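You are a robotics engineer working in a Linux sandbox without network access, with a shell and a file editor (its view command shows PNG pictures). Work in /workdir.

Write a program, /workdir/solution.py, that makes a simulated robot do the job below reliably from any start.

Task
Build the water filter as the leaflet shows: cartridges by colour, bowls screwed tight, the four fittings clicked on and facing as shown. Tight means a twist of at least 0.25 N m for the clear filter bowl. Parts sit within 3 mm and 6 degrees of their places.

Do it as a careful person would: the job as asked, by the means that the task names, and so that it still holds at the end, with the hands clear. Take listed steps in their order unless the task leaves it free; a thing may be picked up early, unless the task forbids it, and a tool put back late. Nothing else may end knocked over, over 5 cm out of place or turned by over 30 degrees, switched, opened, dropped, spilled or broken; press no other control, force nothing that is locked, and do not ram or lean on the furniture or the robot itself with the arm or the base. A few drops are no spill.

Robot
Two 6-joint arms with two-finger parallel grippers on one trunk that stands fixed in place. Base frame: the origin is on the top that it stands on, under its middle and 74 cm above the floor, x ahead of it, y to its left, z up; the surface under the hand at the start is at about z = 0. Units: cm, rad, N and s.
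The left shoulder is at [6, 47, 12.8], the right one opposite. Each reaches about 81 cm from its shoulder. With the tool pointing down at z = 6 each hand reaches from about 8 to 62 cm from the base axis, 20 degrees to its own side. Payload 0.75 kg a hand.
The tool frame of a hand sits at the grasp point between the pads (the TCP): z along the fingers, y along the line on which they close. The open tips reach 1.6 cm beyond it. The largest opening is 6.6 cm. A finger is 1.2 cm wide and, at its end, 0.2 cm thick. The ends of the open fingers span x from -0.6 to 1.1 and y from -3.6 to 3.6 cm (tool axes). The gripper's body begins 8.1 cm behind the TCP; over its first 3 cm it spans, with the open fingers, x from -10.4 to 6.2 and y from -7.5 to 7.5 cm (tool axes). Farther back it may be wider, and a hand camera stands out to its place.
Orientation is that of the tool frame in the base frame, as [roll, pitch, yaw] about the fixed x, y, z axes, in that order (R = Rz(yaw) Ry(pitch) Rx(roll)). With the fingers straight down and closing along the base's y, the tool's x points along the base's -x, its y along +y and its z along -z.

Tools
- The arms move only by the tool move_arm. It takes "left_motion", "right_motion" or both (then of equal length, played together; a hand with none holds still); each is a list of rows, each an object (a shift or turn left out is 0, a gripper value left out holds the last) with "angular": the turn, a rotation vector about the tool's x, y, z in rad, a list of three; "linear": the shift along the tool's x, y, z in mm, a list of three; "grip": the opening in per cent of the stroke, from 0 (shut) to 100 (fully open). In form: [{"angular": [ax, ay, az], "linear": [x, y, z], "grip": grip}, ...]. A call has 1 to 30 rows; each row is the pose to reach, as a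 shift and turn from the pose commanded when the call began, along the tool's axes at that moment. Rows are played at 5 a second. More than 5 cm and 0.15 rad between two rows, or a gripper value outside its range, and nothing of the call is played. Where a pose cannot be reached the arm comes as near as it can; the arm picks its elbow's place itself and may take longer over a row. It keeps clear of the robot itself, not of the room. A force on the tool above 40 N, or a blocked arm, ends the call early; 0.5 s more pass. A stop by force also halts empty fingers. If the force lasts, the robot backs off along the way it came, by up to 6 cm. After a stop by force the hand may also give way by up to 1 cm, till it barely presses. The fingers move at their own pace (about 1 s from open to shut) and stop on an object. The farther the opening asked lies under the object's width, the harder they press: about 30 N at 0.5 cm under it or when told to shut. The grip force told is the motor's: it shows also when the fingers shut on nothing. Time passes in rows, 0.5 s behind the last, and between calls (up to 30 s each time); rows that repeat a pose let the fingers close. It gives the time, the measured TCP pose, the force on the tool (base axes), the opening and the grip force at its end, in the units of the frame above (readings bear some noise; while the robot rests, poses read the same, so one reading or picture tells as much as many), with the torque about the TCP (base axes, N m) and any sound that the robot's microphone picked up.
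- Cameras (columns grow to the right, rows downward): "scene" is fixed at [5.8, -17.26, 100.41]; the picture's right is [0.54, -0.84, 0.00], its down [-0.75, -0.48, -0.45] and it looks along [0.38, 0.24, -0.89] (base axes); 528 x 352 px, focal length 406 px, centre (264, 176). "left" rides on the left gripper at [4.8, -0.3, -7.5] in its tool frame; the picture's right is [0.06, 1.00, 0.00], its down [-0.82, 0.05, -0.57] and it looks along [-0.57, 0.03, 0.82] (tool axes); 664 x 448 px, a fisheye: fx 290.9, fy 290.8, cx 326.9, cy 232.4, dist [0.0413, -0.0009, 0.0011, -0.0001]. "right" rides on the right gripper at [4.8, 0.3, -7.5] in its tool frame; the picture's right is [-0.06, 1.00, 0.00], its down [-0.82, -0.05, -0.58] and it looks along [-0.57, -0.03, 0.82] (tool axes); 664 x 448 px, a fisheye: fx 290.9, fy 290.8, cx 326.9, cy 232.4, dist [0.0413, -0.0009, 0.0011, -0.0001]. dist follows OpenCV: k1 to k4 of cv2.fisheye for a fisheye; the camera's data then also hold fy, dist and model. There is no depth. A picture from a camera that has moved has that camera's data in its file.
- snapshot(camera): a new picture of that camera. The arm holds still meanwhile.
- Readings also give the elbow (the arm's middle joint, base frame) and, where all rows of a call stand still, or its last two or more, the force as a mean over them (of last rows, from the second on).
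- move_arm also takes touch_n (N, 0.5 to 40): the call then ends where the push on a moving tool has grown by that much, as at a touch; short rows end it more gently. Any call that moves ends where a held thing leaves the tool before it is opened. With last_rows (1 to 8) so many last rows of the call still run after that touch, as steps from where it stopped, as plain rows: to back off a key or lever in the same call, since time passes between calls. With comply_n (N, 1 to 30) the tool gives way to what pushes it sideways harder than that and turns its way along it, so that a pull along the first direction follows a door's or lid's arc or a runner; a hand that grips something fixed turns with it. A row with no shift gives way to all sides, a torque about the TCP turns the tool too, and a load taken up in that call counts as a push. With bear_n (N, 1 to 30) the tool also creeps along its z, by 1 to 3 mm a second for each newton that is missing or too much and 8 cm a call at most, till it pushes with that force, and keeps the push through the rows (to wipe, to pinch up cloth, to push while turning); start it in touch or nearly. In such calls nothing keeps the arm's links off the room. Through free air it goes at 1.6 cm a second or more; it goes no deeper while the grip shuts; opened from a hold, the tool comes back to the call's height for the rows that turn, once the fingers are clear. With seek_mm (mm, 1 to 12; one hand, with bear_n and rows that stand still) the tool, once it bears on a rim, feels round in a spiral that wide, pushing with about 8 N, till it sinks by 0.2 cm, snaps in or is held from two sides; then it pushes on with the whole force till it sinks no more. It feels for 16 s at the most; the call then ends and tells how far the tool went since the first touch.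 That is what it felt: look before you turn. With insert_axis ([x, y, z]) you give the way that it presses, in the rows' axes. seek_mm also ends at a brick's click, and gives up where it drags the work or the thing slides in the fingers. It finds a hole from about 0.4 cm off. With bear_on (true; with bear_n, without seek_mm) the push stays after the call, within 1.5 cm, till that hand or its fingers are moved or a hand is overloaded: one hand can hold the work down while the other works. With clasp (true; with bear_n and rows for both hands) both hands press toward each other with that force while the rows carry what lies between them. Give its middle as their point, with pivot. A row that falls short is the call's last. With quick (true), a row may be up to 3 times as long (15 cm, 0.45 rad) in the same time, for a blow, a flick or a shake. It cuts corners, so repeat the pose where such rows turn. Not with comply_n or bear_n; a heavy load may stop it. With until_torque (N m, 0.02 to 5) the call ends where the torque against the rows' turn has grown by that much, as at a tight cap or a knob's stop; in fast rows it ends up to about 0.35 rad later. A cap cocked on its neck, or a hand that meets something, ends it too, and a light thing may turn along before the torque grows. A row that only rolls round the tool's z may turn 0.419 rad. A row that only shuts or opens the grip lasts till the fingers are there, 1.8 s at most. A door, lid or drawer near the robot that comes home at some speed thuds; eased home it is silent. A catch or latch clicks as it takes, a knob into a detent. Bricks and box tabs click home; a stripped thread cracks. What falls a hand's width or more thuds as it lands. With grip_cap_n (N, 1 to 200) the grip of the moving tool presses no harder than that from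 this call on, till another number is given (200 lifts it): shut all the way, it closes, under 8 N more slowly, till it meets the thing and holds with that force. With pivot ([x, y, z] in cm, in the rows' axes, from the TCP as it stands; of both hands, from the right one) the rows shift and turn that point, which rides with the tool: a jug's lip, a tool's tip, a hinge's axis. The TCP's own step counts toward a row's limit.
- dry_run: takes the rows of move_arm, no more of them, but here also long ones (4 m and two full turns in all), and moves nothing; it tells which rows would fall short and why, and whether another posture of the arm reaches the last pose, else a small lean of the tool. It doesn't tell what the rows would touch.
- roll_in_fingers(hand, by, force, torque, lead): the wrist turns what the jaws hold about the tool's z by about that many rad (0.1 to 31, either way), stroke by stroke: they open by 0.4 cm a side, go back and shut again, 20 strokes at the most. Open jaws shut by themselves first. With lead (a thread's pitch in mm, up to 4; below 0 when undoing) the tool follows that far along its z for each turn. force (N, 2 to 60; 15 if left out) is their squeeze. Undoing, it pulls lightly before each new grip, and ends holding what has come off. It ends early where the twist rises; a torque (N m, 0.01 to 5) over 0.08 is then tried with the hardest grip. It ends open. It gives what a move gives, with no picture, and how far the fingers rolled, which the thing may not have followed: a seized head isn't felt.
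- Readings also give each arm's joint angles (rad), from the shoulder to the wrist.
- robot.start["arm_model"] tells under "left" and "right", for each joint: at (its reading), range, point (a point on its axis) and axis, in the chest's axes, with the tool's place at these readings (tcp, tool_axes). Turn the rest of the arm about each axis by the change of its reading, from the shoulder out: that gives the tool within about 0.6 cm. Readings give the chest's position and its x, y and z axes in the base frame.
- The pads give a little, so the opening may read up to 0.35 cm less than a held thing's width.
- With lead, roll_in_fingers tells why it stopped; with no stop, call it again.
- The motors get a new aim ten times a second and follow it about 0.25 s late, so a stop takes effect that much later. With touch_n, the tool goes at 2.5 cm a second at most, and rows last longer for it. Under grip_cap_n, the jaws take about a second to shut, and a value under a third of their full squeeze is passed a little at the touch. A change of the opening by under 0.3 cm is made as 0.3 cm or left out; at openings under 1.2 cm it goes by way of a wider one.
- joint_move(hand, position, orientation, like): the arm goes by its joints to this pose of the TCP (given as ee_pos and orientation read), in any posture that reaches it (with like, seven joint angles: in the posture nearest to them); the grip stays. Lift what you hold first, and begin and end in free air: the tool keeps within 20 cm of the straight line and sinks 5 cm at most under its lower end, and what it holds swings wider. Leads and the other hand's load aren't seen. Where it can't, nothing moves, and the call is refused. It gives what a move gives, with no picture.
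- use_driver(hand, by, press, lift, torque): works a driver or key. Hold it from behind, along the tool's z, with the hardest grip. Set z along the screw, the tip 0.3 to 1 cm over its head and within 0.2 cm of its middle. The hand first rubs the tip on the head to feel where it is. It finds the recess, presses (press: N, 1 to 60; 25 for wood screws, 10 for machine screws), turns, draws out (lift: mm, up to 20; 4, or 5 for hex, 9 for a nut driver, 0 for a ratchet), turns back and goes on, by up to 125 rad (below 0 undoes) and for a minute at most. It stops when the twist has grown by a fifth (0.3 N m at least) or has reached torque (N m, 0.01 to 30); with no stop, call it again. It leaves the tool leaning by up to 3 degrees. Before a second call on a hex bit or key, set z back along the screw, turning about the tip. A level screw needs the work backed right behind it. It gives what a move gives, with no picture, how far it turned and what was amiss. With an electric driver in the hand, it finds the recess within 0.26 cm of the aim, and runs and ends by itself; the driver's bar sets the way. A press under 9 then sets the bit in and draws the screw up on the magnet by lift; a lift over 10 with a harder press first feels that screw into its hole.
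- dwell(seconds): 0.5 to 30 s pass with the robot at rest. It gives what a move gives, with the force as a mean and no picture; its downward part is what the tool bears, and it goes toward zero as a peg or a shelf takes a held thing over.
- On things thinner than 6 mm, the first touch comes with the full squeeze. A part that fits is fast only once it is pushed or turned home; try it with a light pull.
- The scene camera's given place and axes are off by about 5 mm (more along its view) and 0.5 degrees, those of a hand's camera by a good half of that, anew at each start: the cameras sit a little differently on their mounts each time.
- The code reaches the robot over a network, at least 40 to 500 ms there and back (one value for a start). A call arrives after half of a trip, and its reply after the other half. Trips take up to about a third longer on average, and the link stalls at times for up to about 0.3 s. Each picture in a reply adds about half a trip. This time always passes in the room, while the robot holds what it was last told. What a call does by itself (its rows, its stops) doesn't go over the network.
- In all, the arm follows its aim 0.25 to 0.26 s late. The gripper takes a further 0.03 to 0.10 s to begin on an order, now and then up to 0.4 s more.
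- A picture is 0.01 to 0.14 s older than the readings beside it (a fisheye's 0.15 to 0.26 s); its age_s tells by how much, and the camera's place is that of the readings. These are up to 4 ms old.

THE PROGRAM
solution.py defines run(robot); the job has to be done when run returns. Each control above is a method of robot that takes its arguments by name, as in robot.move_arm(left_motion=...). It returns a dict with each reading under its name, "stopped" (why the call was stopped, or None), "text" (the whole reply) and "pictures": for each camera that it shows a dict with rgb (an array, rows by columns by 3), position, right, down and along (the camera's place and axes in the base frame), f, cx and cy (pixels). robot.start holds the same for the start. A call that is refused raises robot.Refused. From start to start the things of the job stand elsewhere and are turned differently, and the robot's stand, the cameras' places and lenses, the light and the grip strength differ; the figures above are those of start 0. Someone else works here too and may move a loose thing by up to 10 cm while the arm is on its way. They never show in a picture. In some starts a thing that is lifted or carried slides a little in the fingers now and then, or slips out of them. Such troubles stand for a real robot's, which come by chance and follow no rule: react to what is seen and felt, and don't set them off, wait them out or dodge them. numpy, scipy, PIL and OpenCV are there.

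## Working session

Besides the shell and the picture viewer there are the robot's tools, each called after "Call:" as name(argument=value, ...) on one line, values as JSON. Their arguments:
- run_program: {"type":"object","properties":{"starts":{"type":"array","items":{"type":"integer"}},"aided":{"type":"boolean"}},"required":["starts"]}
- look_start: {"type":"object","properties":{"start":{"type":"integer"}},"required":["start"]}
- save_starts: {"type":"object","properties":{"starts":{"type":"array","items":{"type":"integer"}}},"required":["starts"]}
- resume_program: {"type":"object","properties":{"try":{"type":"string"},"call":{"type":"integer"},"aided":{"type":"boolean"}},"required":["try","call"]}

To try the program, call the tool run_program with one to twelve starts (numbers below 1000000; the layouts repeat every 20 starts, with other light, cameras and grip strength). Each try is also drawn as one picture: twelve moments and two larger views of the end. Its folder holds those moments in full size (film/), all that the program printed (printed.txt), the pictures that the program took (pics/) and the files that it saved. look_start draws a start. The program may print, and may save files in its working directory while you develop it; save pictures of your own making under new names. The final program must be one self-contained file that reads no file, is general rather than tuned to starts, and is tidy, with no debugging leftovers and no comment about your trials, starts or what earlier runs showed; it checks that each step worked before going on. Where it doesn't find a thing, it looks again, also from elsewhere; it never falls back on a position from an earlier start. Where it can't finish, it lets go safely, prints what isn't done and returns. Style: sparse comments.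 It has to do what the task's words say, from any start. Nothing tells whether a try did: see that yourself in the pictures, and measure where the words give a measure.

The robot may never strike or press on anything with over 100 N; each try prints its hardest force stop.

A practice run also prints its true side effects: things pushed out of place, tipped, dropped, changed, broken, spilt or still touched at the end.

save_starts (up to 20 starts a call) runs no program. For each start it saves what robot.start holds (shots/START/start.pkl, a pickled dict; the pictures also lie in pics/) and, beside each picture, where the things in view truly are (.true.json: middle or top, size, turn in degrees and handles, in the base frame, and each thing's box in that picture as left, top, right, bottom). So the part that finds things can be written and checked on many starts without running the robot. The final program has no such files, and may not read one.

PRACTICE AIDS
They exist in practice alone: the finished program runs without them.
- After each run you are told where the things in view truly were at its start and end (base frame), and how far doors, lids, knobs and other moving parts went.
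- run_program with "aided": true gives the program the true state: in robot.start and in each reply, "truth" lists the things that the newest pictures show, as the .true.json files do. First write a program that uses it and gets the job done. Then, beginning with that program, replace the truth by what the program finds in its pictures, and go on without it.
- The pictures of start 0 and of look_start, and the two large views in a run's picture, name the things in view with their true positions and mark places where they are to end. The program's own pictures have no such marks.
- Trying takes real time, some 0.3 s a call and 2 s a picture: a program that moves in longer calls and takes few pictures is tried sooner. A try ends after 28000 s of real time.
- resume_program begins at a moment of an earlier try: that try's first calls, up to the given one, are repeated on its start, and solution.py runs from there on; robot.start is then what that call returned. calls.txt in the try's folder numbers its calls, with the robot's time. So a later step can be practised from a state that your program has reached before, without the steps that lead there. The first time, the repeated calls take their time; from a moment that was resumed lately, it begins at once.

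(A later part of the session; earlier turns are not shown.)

View /workdir/v/a.png

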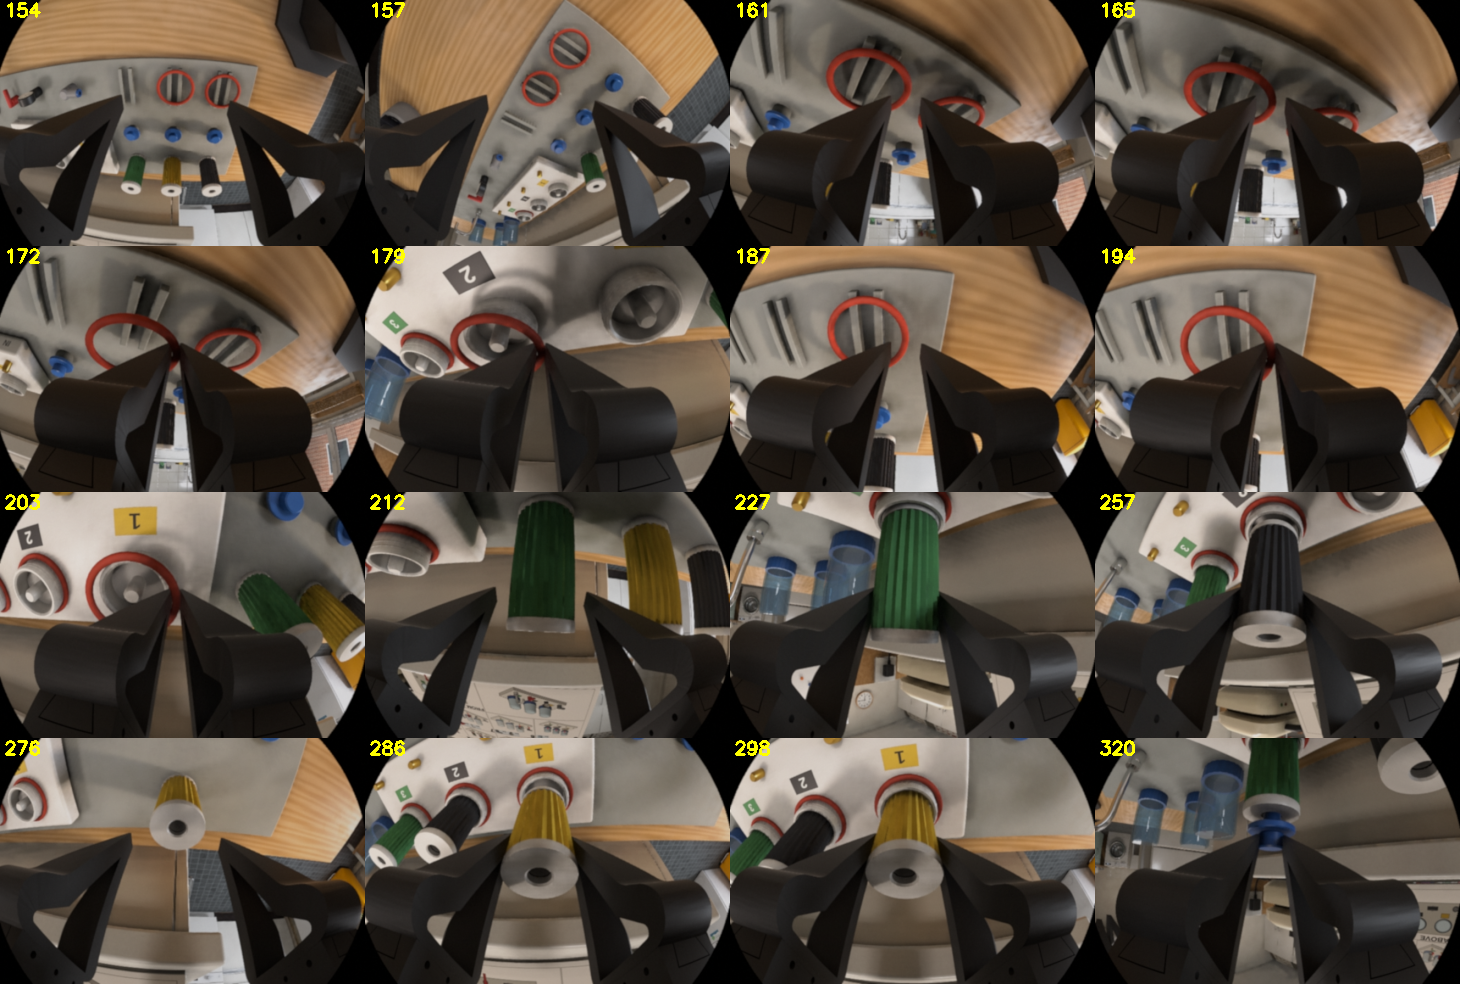

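```bash
cd /workdir
cmp solution.py v/solution_050.py
```

```text
(no output)
```

Call:
run_program(starts=[56,57,58,59,60,61,62,63,64,65,66,67])

```text
start 56: the program ran to its end; ended at 1587 s after 799 calls; force stops 0; side effects: none; picture: runs/051_start56/film.png
truly, at the start (base frame, cm): water filter base middle [33.8, -3.0, 3.3], turned -90.0 degrees; red seal ring middle [20.6, 30.5, 2.0], turned -90.0 degrees; yellow filter cartridge middle [37.1, 23.1, 4.9], turned -90.0 degrees; blue end plug middle [29.1, 30.5, 2.3], turned -90.0 degrees; red seal ring middle [20.6, 23.0, 2.0], turned -90.0 degrees; black filter cartridge middle [37.1, 30.6, 4.9], turned -90.0 degrees; blue end plug middle [29.1, 23.0, 2.3], turned -90.0 degrees; red seal ring middle [20.7, 15.5, 2.0], turned -90.0 degrees; green filter cartridge middle [37.2, 15.6, 4.9], turned -90.0 degrees; blue end plug middle [29.2, 15.5, 2.3], turned -90.0 degrees; clear filter bowl middle [36.8, -23.0, 5.8], turned -90.0 degrees; clear filter bowl middle [36.9, -33.0, 5.8], turned -90.0 degrees; clear filter bowl middle [27.9, -36.5, 5.8], turned -90.0 degrees; grey inlet elbow middle [20.7, 5.8, 2.6], turned -90.0 degrees; filter gauge middle [20.8, -4.0, 3.7], turned -90.0 degrees; red filter lever middle [20.9, -12.5, 2.5], turned -90.0 degrees
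truly, at the end (base frame, cm): water filter base middle [33.8, -2.9, 3.3], turned -90.0 degrees; red seal ring middle [36.2, 5.7, 3.8], turned -92.0 degrees; yellow filter cartridge middle [36.1, 5.7, 7.5], turned -91.0 degrees; blue end plug middle [36.2, 5.7, 11.6], turned -100.0 degrees; black filter cartridge middle [36.2, -2.9, 7.5], turned -125.0 degrees; blue end plug middle [36.2, -2.9, 11.6], turned -120.0 degrees; red seal ring middle [36.3, -11.5, 3.8], turned -135.0 degrees; green filter cartridge middle [36.3, -11.5, 7.5], turned -150.0 degrees; blue end plug middle [36.2, -11.5, 11.6], turned -150.0 degrees; clear filter bowl middle [36.2, 5.7, 8.8], turned 125.0 degrees; clear filter bowl middle [36.2, -2.9, 8.8], turned 114.0 degrees; clear filter bowl middle [36.2, -11.5, 8.8], turned 106.0 degrees; grey inlet elbow middle [29.3, 9.5, 5.2], turned -89.0 degrees; filter gauge middle [29.4, 1.4, 6.3], turned -89.0 degrees; red filter lever middle [28.2, -7.3, 5.1], turned -89.0 degrees; filter spout middle [27.0, -14.5, 9.2], turned -90.0 degrees
Trying again: the bowl is not where it was.

start 57: the program ran to its end; ended at 1846 s after 798 calls; force stops 0; side effects: none; picture: runs/051_start57/film.png
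truly, at the start (base frame, cm): water filter base middle [34.5, -5.0, 3.3], turned -88.0 degrees; red seal ring middle [20.4, 28.1, 2.0], turned -88.0 degrees; yellow filter cartridge middle [37.2, 21.1, 4.9], turned -88.0 degrees; blue end plug middle [28.9, 28.3, 2.3], turned -88.0 degrees; red seal ring middle [20.7, 20.6, 2.0], turned -88.0 degrees; black filter cartridge middle [36.9, 28.6, 4.9], turned -88.0 degrees; blue end plug middle [29.2, 20.8, 2.3], turned -88.0 degrees; red seal ring middle [20.9, 13.1, 2.0], turned -88.0 degrees; green filter cartridge middle [37.4, 13.6, 4.9], turned -88.0 degrees; blue end plug middle [29.4, 13.3, 2.3], turned -88.0 degrees; clear filter bowl middle [38.1, -24.9, 5.8], turned -88.0 degrees; clear filter bowl middle [38.4, -34.9, 5.8], turned -88.0 degrees; clear filter bowl middle [29.5, -38.7, 5.8], turned -88.0 degrees; grey inlet elbow middle [21.2, 3.4, 2.6], turned -88.0 degrees; filter gauge middle [21.5, -6.4, 3.7], turned -88.0 degrees; red filter lever middle [21.9, -14.9, 2.5], turned -88.0 degrees
truly, at the end (base frame, cm): water filter base middle [34.4, -5.0, 3.3], turned -88.0 degrees; red seal ring middle [36.5, 3.7, 3.8], turned -90.0 degrees; yellow filter cartridge middle [36.6, 3.7, 7.5], turned -100.0 degrees; blue end plug middle [36.6, 3.7, 11.6], turned -109.0 degrees; black filter cartridge middle [36.8, -4.9, 7.5], turned -135.0 degrees; blue end plug middle [36.8, -4.9, 11.7], turned -137.0 degrees; red seal ring middle [37.1, -13.5, 3.8], turned -152.0 degrees; green filter cartridge middle [37.1, -13.5, 7.5], turned -150.0 degrees; blue end plug middle [37.1, -13.5, 11.6], turned -134.0 degrees; clear filter bowl middle [36.6, 3.7, 8.8], turned 41.0 degrees; clear filter bowl middle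 [36.8, -4.9, 8.8], turned 98.0 degrees; clear filter bowl middle [37.1, -13.5, 8.8], turned 110.0 degrees; grey inlet elbow middle [29.7, 7.3, 5.2], turned -89.0 degrees; filter gauge middle [29.9, -0.8, 6.3], turned -88.0 degrees; red filter lever middle [29.0, -9.4, 5.1], turned -90.0 degrees; filter spout middle [27.9, -16.6, 9.2], turned -93.0 degrees
Trying again: the bowl is not where it was.

start 58: the program ran to its end; ended at 1565 s after 788 calls; force stops 0; side effects: none; picture: runs/051_start58/film.png
truly, at the start (base frame, cm): water filter base middle [34.7, -2.8, 3.3], turned -88.0 degrees; red seal ring middle [20.6, 30.3, 2.0], turned -88.0 degrees; yellow filter cartridge middle [37.3, 23.3, 4.9], turned -88.0 degrees; blue end plug middle [29.1, 30.6, 2.3], turned -88.0 degrees; red seal ring middle [20.8, 22.8, 2.0], turned -88.0 degrees; black filter cartridge middle [37.1, 30.8, 4.9], turned -88.0 degrees; blue end plug middle [29.3, 23.1, 2.3], turned -88.0 degrees; red seal ring middle [21.1, 15.3, 2.0], turned -88.0 degrees; green filter cartridge middle [37.5, 15.8, 4.9], turned -88.0 degrees; blue end plug middle [29.6, 15.6, 2.3], turned -88.0 degrees; clear filter bowl middle [38.3, -22.7, 5.8], turned -88.0 degrees; clear filter bowl middle [38.7, -32.7, 5.8], turned -88.0 degrees; clear filter bowl middle [29.8, -36.5, 5.8], turned -88.0 degrees; grey inlet elbow middle [21.4, 5.6, 2.6], turned -88.0 degrees; filter gauge middle [21.7, -4.2, 3.7], turned -88.0 degrees; red filter lever middle [22.1, -12.7, 2.5], turned -88.0 degrees
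truly, at the end (base frame, cm): water filter base middle [34.7, -2.8, 3.3], turned -89.0 degrees; red seal ring middle [36.8, 5.9, 3.8], turned -90.0 degrees; yellow filter cartridge middle [36.9, 5.9, 7.5], turned -100.0 degrees; blue end plug middle [36.8, 5.9, 11.6], turned -99.0 degrees; black filter cartridge middle [37.1, -2.7, 7.5], turned -140.0 degrees; blue end plug middle [37.1, -2.7, 11.6], turned -129.0 degrees; red seal ring middle [37.4, -11.3, 3.8], turned -131.0 degrees; green filter cartridge middle [37.3, -11.3, 7.5], turned -149.0 degrees; blue end plug middle [37.3, -11.2, 11.6], turned -139.0 degrees; clear filter bowl middle [36.9, 5.9, 8.8], turned 66.0 degrees; clear filter bowl middle [37.1, -2.7, 8.8], turned 111.0 degrees; clear filter bowl middle [37.3, -11.3, 8.8], turned 107.0 degrees; grey inlet elbow middle [30.0, 9.5, 5.2], turned -88.0 degrees; filter gauge middle [30.2, 1.4, 6.3], turned -88.0 degrees; red filter lever middle [29.2, -7.2, 5.1], turned -89.0 degrees; filter spout middle [28.2, -14.5, 9.2], turned -90.0 degrees

start 59: the program ran to its end; ended at 1481 s after 805 calls; force stops 0; side effects: none; picture: runs/051_start59/film.png
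truly, at the start (base frame, cm): water filter base middle [41.3, -2.3, 3.3], turned -91.0 degrees; red seal ring middle [29.0, 31.5, 2.0], turned -91.0 degrees; yellow filter cartridge middle [45.4, 23.6, 4.9], turned -91.0 degrees; blue end plug middle [37.5, 31.3, 2.3], turned -91.0 degrees; red seal ring middle [28.9, 24.0, 2.0], turned -91.0 degrees; black filter cartridge middle [45.5, 31.1, 4.9], turned -91.0 degrees; blue end plug middle [37.4, 23.8, 2.3], turned -91.0 degrees; red seal ring middle [28.7, 16.5, 2.0], turned -91.0 degrees; green filter cartridge middle [45.2, 16.1, 4.9], turned -91.0 degrees; blue end plug middle [37.2, 16.3, 2.3], turned -91.0 degrees; clear filter bowl middle [43.9, -22.3, 5.8], turned -91.0 degrees; clear filter bowl middle [43.7, -32.3, 5.8], turned -91.0 degrees; clear filter bowl middle [34.7, -35.7, 5.8], turned -91.0 degrees; grey inlet elbow middle [28.5, 6.8, 2.6], turned -91.0 degrees; filter gauge middle [28.3, -3.0, 3.7], turned -91.0 degrees; red filter lever middle [28.3, -11.5, 2.5], turned -91.0 degrees
truly, at the end (base frame, cm): water filter base middle [41.3, -2.3, 3.3], turned -91.0 degrees; red seal ring middle [44.0, 6.3, 3.8], turned -93.0 degrees; yellow filter cartridge middle [43.9, 6.2, 7.5], turned -102.0 degrees; blue end plug middle [43.9, 6.1, 11.6], turned -111.0 degrees; black filter cartridge middle [43.7, -2.3, 7.5], turned -129.0 degrees; blue end plug middle [43.7, -2.3, 11.6], turned -131.0 degrees; red seal ring middle [43.6, -10.8, 3.8], turned -155.0 degrees; green filter cartridge middle [43.5, -10.9, 7.5], turned -140.0 degrees; blue end plug middle [43.5, -10.9, 11.6], turned -141.0 degrees; clear filter bowl middle [43.9, 6.3, 8.8], turned 62.0 degrees; clear filter bowl middle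 [43.7, -2.3, 8.8], turned 107.0 degrees; clear filter bowl middle [43.6, -10.9, 8.8], turned 101.0 degrees; grey inlet elbow middle [37.2, 10.2, 5.2], turned -91.0 degrees; filter gauge middle [37.0, 2.1, 6.3], turned -92.0 degrees; red filter lever middle [35.6, -6.5, 5.1], turned -90.0 degrees; filter spout middle [34.3, -13.8, 9.2], turned -89.0 degrees

start 60: the program ran to its end; ended at 1939 s after 938 calls; force stops 9, the hardest at 58 N; side effects: none; picture: runs/051_start60/film.png
truly, at the start (base frame, cm): water filter base middle [40.4, -2.5, 3.3], turned -89.0 degrees; red seal ring middle [26.7, 30.7, 2.0], turned -89.0 degrees; yellow filter cartridge middle [43.3, 23.6, 4.9], turned -89.0 degrees; blue end plug middle [35.2, 30.9, 2.3], turned -89.0 degrees; red seal ring middle [26.8, 23.2, 2.0], turned -89.0 degrees; black filter cartridge middle [43.2, 31.1, 4.9], turned -89.0 degrees; blue end plug middle [35.3, 23.4, 2.3], turned -89.0 degrees; red seal ring middle [27.0, 15.7, 2.0], turned -89.0 degrees; green filter cartridge middle [43.5, 16.1, 4.9], turned -89.0 degrees; blue end plug middle [35.5, 15.9, 2.3], turned -89.0 degrees; clear filter bowl middle [43.8, -22.4, 5.8], turned -89.0 degrees; clear filter bowl middle [44.1, -32.4, 5.8], turned -89.0 degrees; clear filter bowl middle [35.1, -36.1, 5.8], turned -89.0 degrees; grey inlet elbow middle [27.2, 6.0, 2.6], turned -89.0 degrees; filter gauge middle [27.4, -3.8, 3.7], turned -89.0 degrees; red filter lever middle [27.7, -12.3, 2.5], turned -89.0 degrees
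truly, at the end (base frame, cm): water filter base middle [40.8, -2.5, 3.3], turned -86.0 degrees; red seal ring middle [42.7, 6.3, 3.8], turned -88.0 degrees; yellow filter cartridge middle [42.7, 6.3, 7.5], turned -105.0 degrees; blue end plug middle [42.6, 6.3, 11.6], turned -96.0 degrees; black filter cartridge middle [43.2, -2.3, 7.5], turned -115.0 degrees; blue end plug middle [43.1, -2.3, 11.6], turned -126.0 degrees; red seal ring middle [43.8, -10.9, 3.8], turned -151.0 degrees; green filter cartridge middle [43.7, -10.9, 7.5], turned -146.0 degrees; blue end plug middle [43.7, -10.8, 11.6], turned -146.0 degrees; clear filter bowl middle [42.7, 6.3, 8.8], turned 54.0 degrees; clear filter bowl middle [43.2, -2.3, 8.8], turned 98.0 degrees; clear filter bowl middle [43.7, -10.9, 8.8], turned 102.0 degrees; grey inlet elbow middle [35.7, 9.6, 5.2], turned -86.0 degrees; filter gauge middle [36.2, 1.6, 6.3], turned -87.0 degrees; red filter lever middle [35.5, -7.1, 5.1], turned -87.0 degrees; filter spout middle [38.3, -11.5, 9.0], turned 162.0 degrees
Trying again: the bowl left the fingers.
Trying again: the spout left the fingers.
Trying again: the right hand met something.
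Trying again: the right hand met something.
Trying again: the spout is not where it was.
Trying again: the right hand met something.
Trying again: the right hand met something.
Stopped: the right hand met something.
Not done: the spout on its pin.

start 61: the program ran to its end; ended at 1535 s after 779 calls; force stops 0; side effects: none; picture: runs/051_start61/film.png
truly, at the start (base frame, cm): water filter base middle [34.7, -2.5, 3.3], turned -93.0 degrees; red seal ring middle [23.5, 31.6, 2.0], turned -93.0 degrees; yellow filter cartridge middle [39.6, 23.3, 4.9], turned -93.0 degrees; blue end plug middle [32.0, 31.2, 2.3], turned -93.0 degrees; red seal ring middle [23.1, 24.2, 2.0], turned -93.0 degrees; black filter cartridge middle [40.0, 30.8, 4.9], turned -93.0 degrees; blue end plug middle [31.6, 23.7, 2.3], turned -93.0 degrees; red seal ring middle [22.7, 16.7, 2.0], turned -93.0 degrees; green filter cartridge middle [39.2, 15.8, 4.9], turned -93.0 degrees; blue end plug middle [31.2, 16.2, 2.3], turned -93.0 degrees; clear filter bowl middle [36.7, -22.6, 5.8], turned -93.0 degrees; clear filter bowl middle [36.2, -32.6, 5.8], turned -93.0 degrees; clear filter bowl middle [27.0, -35.6, 5.8], turned -93.0 degrees; grey inlet elbow middle [22.2, 7.0, 2.6], turned -93.0 degrees; filter gauge middle [21.7, -2.8, 3.7], turned -93.0 degrees; red filter lever middle [21.4, -11.3, 2.5], turned -93.0 degrees
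truly, at the end (base frame, cm): water filter base middle [34.7, -2.5, 3.3], turned -93.0 degrees; red seal ring middle [37.5, 6.0, 3.8], turned -95.0 degrees; yellow filter cartridge middle [37.5, 6.0, 7.5], turned -92.0 degrees; blue end plug middle [37.5, 6.0, 11.6], turned -93.0 degrees; black filter cartridge middle [37.1, -2.6, 7.5], turned -134.0 degrees; blue end plug middle [37.1, -2.6, 11.6], turned -123.0 degrees; red seal ring middle [36.6, -11.2, 3.8], turned -146.0 degrees; green filter cartridge middle [36.6, -11.2, 7.5], turned -143.0 degrees; blue end plug middle [36.6, -11.1, 11.6], turned -143.0 degrees; clear filter bowl middle [37.5, 6.0, 8.8], turned 55.0 degrees; clear filter bowl middle [37.1, -2.6, 8.8], turned 130.0 degrees; clear filter bowl middle [36.7, -11.2, 8.8], turned 120.0 degrees; grey inlet elbow middle [30.9, 10.1, 5.2], turned -92.0 degrees; filter gauge middle [30.5, 2.1, 6.3], turned -92.0 degrees; red filter lever middle [28.9, -6.5, 5.1], turned -93.0 degrees; filter spout middle [27.3, -13.8, 9.2], turned -91.0 degrees

start 62: the program ran to its end; ended at 1498 s after 848 calls; force stops 0; side effects: none; picture: runs/051_start62/film.png
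truly, at the start (base frame, cm): water filter base middle [39.8, -0.6, 3.3], turned -88.0 degrees; red seal ring middle [25.8, 32.6, 2.0], turned -88.0 degrees; yellow filter cartridge middle [42.5, 25.5, 4.9], turned -88.0 degrees; blue end plug middle [34.3, 32.8, 2.3], turned -88.0 degrees; red seal ring middle [26.0, 25.1, 2.0], turned -88.0 degrees; black filter cartridge middle [42.3, 33.0, 4.9], turned -88.0 degrees; blue end plug middle [34.5, 25.3, 2.3], turned -88.0 degrees; red seal ring middle [26.3, 17.6, 2.0], turned -88.0 degrees; green filter cartridge middle [42.7, 18.0, 4.9], turned -88.0 degrees; blue end plug middle [34.7, 17.8, 2.3], turned -88.0 degrees; clear filter bowl middle [43.3, -20.5, 5.8], turned -88.0 degrees; clear filter bowl middle [43.6, -30.5, 5.8], turned -88.0 degrees; clear filter bowl middle [34.7, -34.2, 5.8], turned -88.0 degrees; grey inlet elbow middle [26.5, 7.9, 2.6], turned -88.0 degrees; filter gauge middle [26.8, -1.9, 3.7], turned -88.0 degrees; red filter lever middle [27.1, -10.4, 2.5], turned -88.0 degrees
truly, at the end (base frame, cm): water filter base middle [39.7, -0.6, 3.3], turned -89.0 degrees; red seal ring middle [42.0, 8.1, 3.8], turned -97.0 degrees; yellow filter cartridge middle [41.9, 8.1, 7.5], turned -99.0 degrees; blue end plug middle [41.9, 8.2, 11.6], turned -99.0 degrees; black filter cartridge middle [42.1, -0.5, 7.5], turned -118.0 degrees; blue end plug middle [42.1, -0.5, 11.6], turned -128.0 degrees; red seal ring middle [42.2, -9.2, 3.8], turned -134.0 degrees; green filter cartridge middle [42.3, -9.1, 7.5], turned -140.0 degrees; blue end plug middle [42.3, -9.1, 11.6], turned -155.0 degrees; clear filter bowl middle [42.0, 8.1, 8.8], turned 61.0 degrees; clear filter bowl middle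 [42.1, -0.5, 8.8], turned 81.0 degrees; clear filter bowl middle [42.3, -9.1, 8.8], turned 67.0 degrees; grey inlet elbow middle [35.1, 11.7, 5.2], turned -89.0 degrees; filter gauge middle [35.3, 3.6, 6.3], turned -89.0 degrees; red filter lever middle [34.2, -5.0, 5.1], turned -89.0 degrees; filter spout middle [33.2, -12.3, 9.2], turned -89.0 degrees

start 63: the program ran to its end; ended at 1758 s after 768 calls; force stops 0; side effects: none; picture: runs/051_start63/film.png
truly, at the start (base frame, cm): water filter base middle [34.3, -3.6, 3.3], turned -90.0 degrees; red seal ring middle [21.4, 30.0, 2.0], turned -90.0 degrees; yellow filter cartridge middle [37.8, 22.4, 4.9], turned -90.0 degrees; blue end plug middle [29.9, 29.9, 2.3], turned -90.0 degrees; red seal ring middle [21.3, 22.5, 2.0], turned -90.0 degrees; black filter cartridge middle [37.9, 29.9, 4.9], turned -90.0 degrees; blue end plug middle [29.8, 22.4, 2.3], turned -90.0 degrees; red seal ring middle [21.3, 15.0, 2.0], turned -90.0 degrees; green filter cartridge middle [37.8, 14.9, 4.9], turned -90.0 degrees; blue end plug middle [29.8, 14.9, 2.3], turned -90.0 degrees; clear filter bowl middle [37.3, -23.6, 5.8], turned -90.0 degrees; clear filter bowl middle [37.3, -33.6, 5.8], turned -90.0 degrees; clear filter bowl middle [28.3, -37.1, 5.8], turned -90.0 degrees; grey inlet elbow middle [21.3, 5.3, 2.6], turned -90.0 degrees; filter gauge middle [21.3, -4.5, 3.7], turned -90.0 degrees; red filter lever middle [21.4, -13.0, 2.5], turned -90.0 degrees
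truly, at the end (base frame, cm): water filter base middle [34.2, -3.6, 3.3], turned -90.0 degrees; red seal ring middle [36.6, 5.0, 3.8], turned -92.0 degrees; yellow filter cartridge middle [36.6, 5.0, 7.5], turned -98.0 degrees; blue end plug middle [36.6, 5.1, 11.6], turned -100.0 degrees; black filter cartridge middle [36.6, -3.6, 7.5], turned -130.0 degrees; blue end plug middle [36.5, -3.6, 11.6], turned -130.0 degrees; red seal ring middle [36.6, -12.2, 3.8], turned -144.0 degrees; green filter cartridge middle [36.6, -12.2, 7.5], turned -140.0 degrees; blue end plug middle [36.5, -12.1, 11.6], turned -140.0 degrees; clear filter bowl middle [36.6, 5.0, 8.8], turned 153.0 degrees; clear filter bowl middle [36.6, -3.6, 8.8], turned 124.0 degrees; clear filter bowl middle [36.6, -12.2, 8.8], turned 101.0 degrees; grey inlet elbow middle [29.8, 8.8, 5.2], turned -90.0 degrees; filter gauge middle [29.8, 0.7, 6.3], turned -90.0 degrees; red filter lever middle [28.6, -7.9, 5.1], turned -90.0 degrees; filter spout middle [27.3, -15.1, 9.2], turned -91.0 degrees

start 64: the program ran to its end; ended at 1618 s after 818 calls; force stops 0; side effects: none; picture: runs/051_start64/film.png
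truly, at the start (base frame, cm): water filter base middle [39.9, 0.3, 3.3], turned -92.0 degrees; red seal ring middle [28.1, 34.2, 2.0], turned -92.0 degrees; yellow filter cartridge middle [44.3, 26.1, 4.9], turned -92.0 degrees; blue end plug middle [36.6, 33.9, 2.3], turned -92.0 degrees; red seal ring middle [27.8, 26.7, 2.0], turned -92.0 degrees; black filter cartridge middle [44.6, 33.6, 4.9], turned -92.0 degrees; blue end plug middle [36.3, 26.4, 2.3], turned -92.0 degrees; red seal ring middle [27.5, 19.2, 2.0], turned -92.0 degrees; green filter cartridge middle [44.0, 18.6, 4.9], turned -92.0 degrees; blue end plug middle [36.0, 18.9, 2.3], turned -92.0 degrees; clear filter bowl middle [42.2, -19.8, 5.8], turned -92.0 degrees; clear filter bowl middle [41.9, -29.8, 5.8], turned -92.0 degrees; clear filter bowl middle [32.7, -33.0, 5.8], turned -92.0 degrees; grey inlet elbow middle [27.2, 9.5, 2.6], turned -92.0 degrees; filter gauge middle [26.9, -0.3, 3.7], turned -92.0 degrees; red filter lever middle [26.7, -8.8, 2.5], turned -92.0 degrees
truly, at the end (base frame, cm): water filter base middle [39.8, 0.3, 3.3], turned -92.0 degrees; red seal ring middle [42.5, 8.9, 3.8], turned -94.0 degrees; yellow filter cartridge middle [42.5, 8.8, 7.5], turned -101.0 degrees; blue end plug middle [42.5, 8.8, 11.6], turned -102.0 degrees; black filter cartridge middle [42.2, 0.2, 7.5], turned -123.0 degrees; blue end plug middle [42.2, 0.2, 11.6], turned -122.0 degrees; red seal ring middle [41.9, -8.4, 3.8], turned -123.0 degrees; green filter cartridge middle [41.9, -8.4, 7.5], turned -143.0 degrees; blue end plug middle [41.9, -8.3, 11.6], turned -143.0 degrees; clear filter bowl middle [42.5, 8.8, 8.8], turned 76.0 degrees; clear filter bowl middle [42.2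, 0.2, 8.8], turned 108.0 degrees; clear filter bowl middle [41.9, -8.4, 8.8], turned 103.0 degrees; grey inlet elbow middle [35.8, 12.8, 5.2], turned -92.0 degrees; filter gauge middle [35.6, 4.7, 6.3], turned -92.0 degrees; red filter lever middle [34.1, -3.8, 5.1], turned -94.0 degrees; filter spout middle [32.6, -11.2, 9.2], turned -90.0 degrees

start 65: the program ran to its end; ended at 1797 s after 797 calls; force stops 0; side effects: none; picture: runs/051_start65/film.png
truly, at the start (base frame, cm): water filter base middle [35.9, -3.4, 3.3], turned -89.0 degrees; red seal ring middle [22.0, 29.7, 2.0], turned -89.0 degrees; yellow filter cartridge middle [38.7, 22.6, 4.9], turned -89.0 degrees; blue end plug middle [30.5, 29.9, 2.3], turned -89.0 degrees; red seal ring middle [22.2, 22.2, 2.0], turned -89.0 degrees; black filter cartridge middle [38.5, 30.1, 4.9], turned -89.0 degrees; blue end plug middle [30.7, 22.4, 2.3], turned -89.0 degrees; red seal ring middle [22.4, 14.7, 2.0], turned -89.0 degrees; green filter cartridge middle [38.9, 15.1, 4.9], turned -89.0 degrees; blue end plug middle [30.9, 14.9, 2.3], turned -89.0 degrees; clear filter bowl middle [39.4, -23.4, 5.8], turned -89.0 degrees; clear filter bowl middle [39.6, -33.4, 5.8], turned -89.0 degrees; clear filter bowl middle [30.7, -37.1, 5.8], turned -89.0 degrees; grey inlet elbow middle [22.7, 5.0, 2.6], turned -89.0 degrees; filter gauge middle [22.9, -4.8, 3.7], turned -89.0 degrees; red filter lever middle [23.2, -13.3, 2.5], turned -89.0 degrees
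truly, at the end (base frame, cm): water filter base middle [35.8, -3.4, 3.3], turned -89.0 degrees; red seal ring middle [37.9, 5.1, 3.8], turned -90.0 degrees; yellow filter cartridge middle [37.9, 5.2, 7.5], turned -98.0 degrees; blue end plug middle [37.9, 5.2, 11.6], turned -98.0 degrees; black filter cartridge middle [38.2, -3.3, 7.5], turned -126.0 degrees; blue end plug middle [38.2, -3.4, 11.6], turned -139.0 degrees; red seal ring middle [38.4, -12.0, 3.8], turned -141.0 degrees; green filter cartridge middle [38.4, -11.9, 7.5], turned -137.0 degrees; blue end plug middle [38.4, -11.9, 11.6], turned -149.0 degrees; clear filter bowl middle [38.0, 5.2, 8.8], turned 62.0 degrees; clear filter bowl middle [38.2, -3.4, 8.8], turned 113.0 degrees; clear filter bowl middle [38.4, -12.0, 8.8], turned 127.0 degrees; grey inlet elbow middle [31.1, 8.9, 5.2], turned -89.0 degrees; filter gauge middle [31.3, 0.8, 6.3], turned -88.0 degrees; red filter lever middle [30.3, -7.8, 5.1], turned -90.0 degrees; filter spout middle [29.2, -15.2, 9.2], turned -89.0 degrees
Trying again: the bowl is not where it was.

start 66: the program ran to its end; ended at 1584 s after 827 calls; force stops 0; side effects: none; picture: runs/051_start66/film.png
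truly, at the start (base frame, cm): water filter base middle [39.8, -0.4, 3.3], turned -91.0 degrees; red seal ring middle [27.7, 33.5, 2.0], turned -91.0 degrees; yellow filter cartridge middle [44.0, 25.5, 4.9], turned -91.0 degrees; blue end plug middle [36.2, 33.2, 2.3], turned -91.0 degrees; red seal ring middle [27.5, 26.0, 2.0], turned -91.0 degrees; black filter cartridge middle [44.2, 33.0, 4.9], turned -91.0 degrees; blue end plug middle [36.0, 25.7, 2.3], turned -91.0 degrees; red seal ring middle [27.3, 18.5, 2.0], turned -91.0 degrees; green filter cartridge middle [43.8, 18.0, 4.9], turned -91.0 degrees; blue end plug middle [35.8, 18.2, 2.3], turned -91.0 degrees; clear filter bowl middle [42.3, -20.4, 5.8], turned -91.0 degrees; clear filter bowl middle [42.1, -30.4, 5.8], turned -91.0 degrees; clear filter bowl middle [33.0, -33.7, 5.8], turned -91.0 degrees; grey inlet elbow middle [27.1, 8.8, 2.6], turned -91.0 degrees; filter gauge middle [26.8, -1.0, 3.7], turned -91.0 degrees; red filter lever middle [26.7, -9.5, 2.5], turned -91.0 degrees
truly, at the end (base frame, cm): water filter base middle [39.8, -0.4, 3.3], turned -92.0 degrees; red seal ring middle [42.5, 8.1, 3.8], turned -93.0 degrees; yellow filter cartridge middle [42.4, 8.2, 7.5], turned -89.0 degrees; blue end plug middle [42.4, 8.2, 11.6], turned -102.0 degrees; black filter cartridge middle [42.2, -0.4, 7.5], turned -123.0 degrees; blue end plug middle [42.2, -0.4, 11.6], turned -132.0 degrees; red seal ring middle [41.9, -9.1, 3.8], turned -136.0 degrees; green filter cartridge middle [41.9, -9.0, 7.5], turned -130.0 degrees; blue end plug middle [41.9, -9.0, 11.6], turned -133.0 degrees; clear filter bowl middle [42.4, 8.1, 8.8], turned 70.0 degrees; clear filter bowl middle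 [42.2, -0.5, 8.8], turned 140.0 degrees; clear filter bowl middle [41.9, -9.1, 8.8], turned 113.0 degrees; grey inlet elbow middle [35.7, 12.1, 5.2], turned -92.0 degrees; filter gauge middle [35.5, 4.0, 6.3], turned -92.0 degrees; red filter lever middle [34.0, -4.5, 5.1], turned -92.0 degrees; filter spout middle [32.6, -11.8, 9.2], turned -91.0 degrees

start 67: the program ran to its end; ended at 1930 s after 903 calls; force stops 0; side effects: none; picture: runs/051_start67/film.png
truly, at the start (base frame, cm): water filter base middle [34.7, -3.4, 3.3], turned -88.0 degrees; red seal ring middle [20.8, 29.7, 2.0], turned -88.0 degrees; yellow filter cartridge middle [37.5, 22.7, 4.9], turned -88.0 degrees; blue end plug middle [29.3, 29.9, 2.3], turned -88.0 degrees; red seal ring middle [21.0, 22.2, 2.0], turned -88.0 degrees; black filter cartridge middle [37.3, 30.2, 4.9], turned -88.0 degrees; blue end plug middle [29.5, 22.4, 2.3], turned -88.0 degrees; red seal ring middle [21.2, 14.7, 2.0], turned -88.0 degrees; green filter cartridge middle [37.7, 15.2, 4.9], turned -88.0 degrees; blue end plug middle [29.7, 14.9, 2.3], turned -88.0 degrees; clear filter bowl middle [38.3, -23.3, 5.8], turned -88.0 degrees; clear filter bowl middle [38.6, -33.3, 5.8], turned -88.0 degrees; clear filter bowl middle [29.7, -37.1, 5.8], turned -88.0 degrees; grey inlet elbow middle [21.5, 5.0, 2.6], turned -88.0 degrees; filter gauge middle [21.8, -4.8, 3.7], turned -88.0 degrees; red filter lever middle [22.1, -13.3, 2.5], turned -88.0 degrees
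truly, at the end (base frame, cm): water filter base middle [34.8, -3.5, 3.3], turned -89.0 degrees; red seal ring middle [36.9, 5.1, 3.8], turned -92.0 degrees; yellow filter cartridge middle [37.0, 5.1, 7.5], turned -96.0 degrees; blue end plug middle [37.0, 5.1, 11.6], turned -109.0 degrees; black filter cartridge middle [37.2, -3.4, 7.5], turned -120.0 degrees; blue end plug middle [37.2, -3.4, 11.6], turned -129.0 degrees; red seal ring middle [37.3, -12.0, 3.8], turned -142.0 degrees; green filter cartridge middle [37.4, -12.1, 7.5], turned -139.0 degrees; blue end plug middle [37.4, -12.0, 11.6], turned -139.0 degrees; clear filter bowl middle [37.0, 5.1, 8.8], turned 140.0 degrees; clear filter bowl middle [37.2, -3.5, 8.8], turned 111.0 degrees; clear filter bowl middle [37.4, -12.1, 8.8], turned 111.0 degrees; grey inlet elbow middle [30.1, 8.8, 5.2], turned -89.0 degrees; filter gauge middle [30.3, 0.7, 6.3], turned -90.0 degrees; red filter lever middle [29.3, -7.9, 5.1], turned -89.0 degrees; filter spout middle [28.2, -15.3, 9.2], turned -89.0 degrees
Trying again: the fingers missed the end plug.
```

```bash
cd /workdir; cmp solution.py v/solution_050.py && echo same
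ls runs/051_start60/pics/*.png | tail -52 | xargs -n1 basename | tr '\n' ' '; echo; tail -135 runs/051_start60/calls.txt | awk '{printf "%s:%s:%s ", $1,$2,substr($4,1,5)} END {print ""}'
```

```text
same
782_left.png 784_left.png 787_left.png 793_left.png 798_right.png 800_right.png 805_right.png 808_right.png 813_right.png 815_right.png 817_right.png 820_right.png 823_right.png 830_right.png 835_right.png 837_right.png 847_right.png 849_right.png 852_right.png 854_right.png 859_right.png 864_right.png 872_right.png 877_right.png 879_right.png 882_right.png 888_right.png 893_right.png 895_right.png 898_right.png 903_right.png 907_right.png 917_right.png 919_right.png 922_right.png 926_right.png 935_right.png 937_right.png 941_right.png 945_right.png 950_right.png 953_right.png 956_right.png 960_right.png 966_right.png 968_right.png 971_right.png 976_right.png 983_right.png 986_right.png 989_right.png 993_right.png 
804:1623.1:move_ 805:1627.5:move_ 806:1629.0:move_ 807:1629.2:snaps 808:1630.4:joint 809:1631.3:joint 810:1633.0:move_ 811:1634.7:move_ 812:1636.6:move_ 813:1638.3:move_ 814:1640.0:move_ 815:1640.2:snaps 816:1641.4:joint 817:1642.3:joint 818:1643.3:joint 819:1645.4:move_ 820:1645.6:snaps 821:1649.2:move_ 822:1649.4:snaps 823:1651.6:move_ 824:1653.7:move_ 825:1653.9:snaps 826:1655.9:move_ 827:1657.7:move_ 828:1659.4:move_ 829:1661.1:move_ 830:1662.6:move_ 831:1662.8:snaps 832:1664.1:joint 833:1665.0:joint 834:1665.9:joint 835:1668.0:move_ 836:1668.2:snaps 837:1671.8:move_ 838:1672.0:snaps 839:1674.7:move_ 840:1678.8:move_ 841:1679.0:snaps 842:1681.0:move_ 843:1687.7:move_ 844:1689.4:move_ 845:1689.6:snaps 846:1691.5:joint 847:1692.4:joint 848:1696.8:move_ 849:1697.0:snaps 850:1698.5:joint 851:1699.4:joint 852:1700.4:joint 853:1701.4:joint 854:1702.5:joint 855:1704.1:move_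 856:1706.4:move_ 857:1707.3:joint 858:1713.1:move_ 859:1713.3:snaps 860:1723.6:move_ 861:1723.8:snaps 862:1733.9:move_ 863:1736.6:move_ 864:1736.8:snaps 865:1738.5:joint 866:1739.5:joint 867:1743.6:move_ 868:1743.8:snaps 869:1745.3:joint 870:1746.2:joint 871:1747.2:joint 872:1748.6:joint 873:1750.2:move_ 874:1752.5:move_ 875:1753.4:joint 876:1759.0:move_ 877:1759.2:snaps 878:1770.5:move_ 879:1770.7:snaps 880:1780.1:move_ 881:1786.4:move_ 882:1786.6:snaps 883:1788.0:joint 884:1788.9:joint 885:1791.2:move_ 886:1791.4:snaps 887:1793.7:move_ 888:1795.5:move_ 889:1796.4:joint 890:1800.1:move_ 891:1800.3:snaps 892:1808.0:move_ 893:1812.6:move_ 894:1812.8:snaps 895:1823.0:move_ 896:1825.5:move_ 897:1825.7:snaps 898:1827.0:joint 899:1827.9:joint 900:1831.6:move_ 901:1831.8:snaps 902:1833.7:joint 903:1835.2:move_ 904:1837.5:move_ 905:1838.5:joint 906:1843.8:move_ 907:1844.0:snaps 908:1854.8:move_ 909:1855.0:snaps 910:1866.1:move_ 911:1871.9:move_ 912:1872.1:snaps 913:1873.5:joint 914:1874.4:joint 915:1877.1:move_ 916:1877.3:snaps 917:1879.0:joint 918:1880.5:move_ 919:1882.2:move_ 920:1883.2:joint 921:1889.9:move_ 922:1892.3:move_ 923:1892.5:snaps 924:1900.7:move_ 925:1905.2:move_ 926:1905.4:snaps 927:1916.3:move_ 928:1922.7:move_ 929:1922.9:snaps 930:1924.2:joint 931:1925.1:joint 932:1927.6:move_ 933:1927.8:snaps 934:1929.4:joint 935:1931.0:move_ 936:1932.9:move_ 937:1933.8:joint 938:1939.1:move_ 
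```

View /workdir/runs/051_start60/film.png

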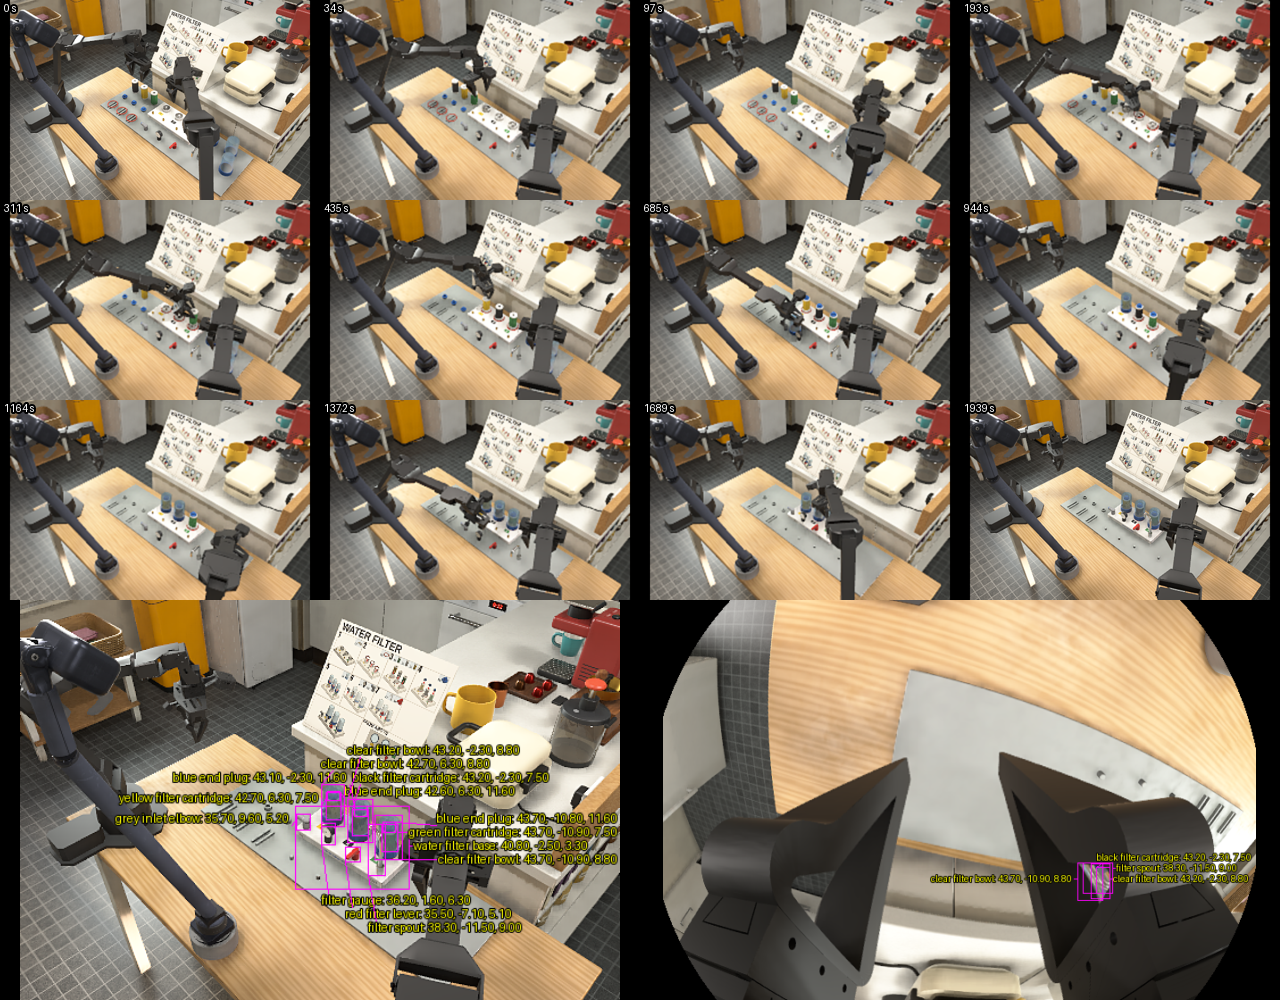

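```bash
cd /workdir; cmp solution.py v/solution_050.py && echo same; tail -60 runs/051_start60/printed.txt; sed -n 800,945p runs/051_start60/calls.txt | cut -c1-170
```

```text
same
Trying again: the bowl left the fingers.
Trying again: the spout left the fingers.
Trying again: the right hand met something.
Trying again: the right hand met something.
Trying again: the spout is not where it was.
Trying again: the right hand met something.
Trying again: the right hand met something.
Stopped: the right hand met something.
Not done: the spout on its pin.
800 1610.6 s move_arm
801 1612.8 s move_arm
802 1613.0 s snapshot
803 1616.4 s move_arm
804 1623.1 s move_arm
805 1627.5 s move_arm
806 1629.0 s move_arm
807 1629.2 s snapshot
808 1630.4 s joint_move
809 1631.3 s joint_move
810 1633.0 s move_arm
811 1634.7 s move_arm
812 1636.6 s move_arm
813 1638.3 s move_arm
814 1640.0 s move_arm
815 1640.2 s snapshot
816 1641.4 s joint_move
817 1642.3 s joint_move
818 1643.3 s joint_move
819 1645.4 s move_arm
820 1645.6 s snapshot
821 1649.2 s move_arm
822 1649.4 s snapshot
823 1651.6 s move_arm
824 1653.7 s move_arm
825 1653.9 s snapshot
826 1655.9 s move_arm
827 1657.7 s move_arm
828 1659.4 s move_arm
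829 1661.1 s move_arm
830 1662.6 s move_arm
831 1662.8 s snapshot
832 1664.1 s joint_move
833 1665.0 s joint_move
834 1665.9 s joint_move
835 1668.0 s move_arm
836 1668.2 s snapshot
837 1671.8 s move_arm
838 1672.0 s snapshot
839 1674.7 s move_arm
840 1678.8 s move_arm
841 1679.0 s snapshot
842 1681.0 s move_arm
843 1687.7 s move_arm
844 1689.4 s move_arm
845 1689.6 s snapshot
846 1691.5 s joint_move
847 1692.4 s joint_move
848 1696.8 s move_arm
849 1697.0 s snapshot
850 1698.5 s joint_move
851 1699.4 s joint_move
852 1700.4 s joint_move
853 1701.4 s joint_move
854 1702.5 s joint_move
855 1704.1 s move_arm
856 1706.4 s move_arm
857 1707.3 s joint_move
858 1713.1 s move_arm
859 1713.3 s snapshot
860 1723.6 s move_arm
861 1723.8 s snapshot
862 1733.9 s move_arm
863 1736.6 s move_arm
864 1736.8 s snapshot
865 1738.5 s joint_move
866 1739.5 s joint_move
867 1743.6 s move_arm
868 1743.8 s snapshot
869 1745.3 s joint_move
870 1746.2 s joint_move
871 1747.2 s joint_move
872 1748.6 s joint_move
873 1750.2 s move_arm
874 1752.5 s move_arm
875 1753.4 s joint_move
876 1759.0 s move_arm
877 1759.2 s snapshot
878 1770.5 s move_arm
879 1770.7 s snapshot
880 1780.1 s move_arm
881 1786.4 s move_arm
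882 1786.6 s snapshot
883 1788.0 s joint_move
884 1788.9 s joint_move
885 1791.2 s move_arm
886 1791.4 s snapshot
887 1793.7 s move_arm
888 1795.5 s move_arm
889 1796.4 s joint_move
890 1800.1 s move_arm
891 1800.3 s snapshot
892 1808.0 s move_arm
893 1812.6 s move_arm
894 1812.8 s snapshot
895 1823.0 s move_arm
896 1825.5 s move_arm
897 1825.7 s snapshot
898 1827.0 s joint_move
899 1827.9 s joint_move
900 1831.6 s move_arm
901 1831.8 s snapshot
902 1833.7 s joint_move
903 1835.2 s move_arm
904 1837.5 s move_arm
905 1838.5 s joint_move
906 1843.8 s move_arm
907 1844.0 s snapshot
908 1854.8 s move_arm
909 1855.0 s snapshot
910 1866.1 s move_arm
911 1871.9 s move_arm
912 1872.1 s snapshot
913 1873.5 s joint_move
914 1874.4 s joint_move
915 1877.1 s move_arm
916 1877.3 s snapshot
917 1879.0 s joint_move
918 1880.5 s move_arm
919 1882.2 s move_arm
920 1883.2 s joint_move
921 1889.9 s move_arm
922 1892.3 s move_arm
923 1892.5 s snapshot
924 1900.7 s move_arm
925 1905.2 s move_arm
926 1905.4 s snapshot
927 1916.3 s move_arm
928 1922.7 s move_arm
929 1922.9 s snapshot
930 1924.2 s joint_move
931 1925.1 s joint_move
932 1927.6 s move_arm
933 1927.8 s snapshot
934 1929.4 s joint_move
935 1931.0 s move_arm
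936 1932.9 s move_arm
937 1933.8 s joint_move
938 1939.1 s move_arm
```

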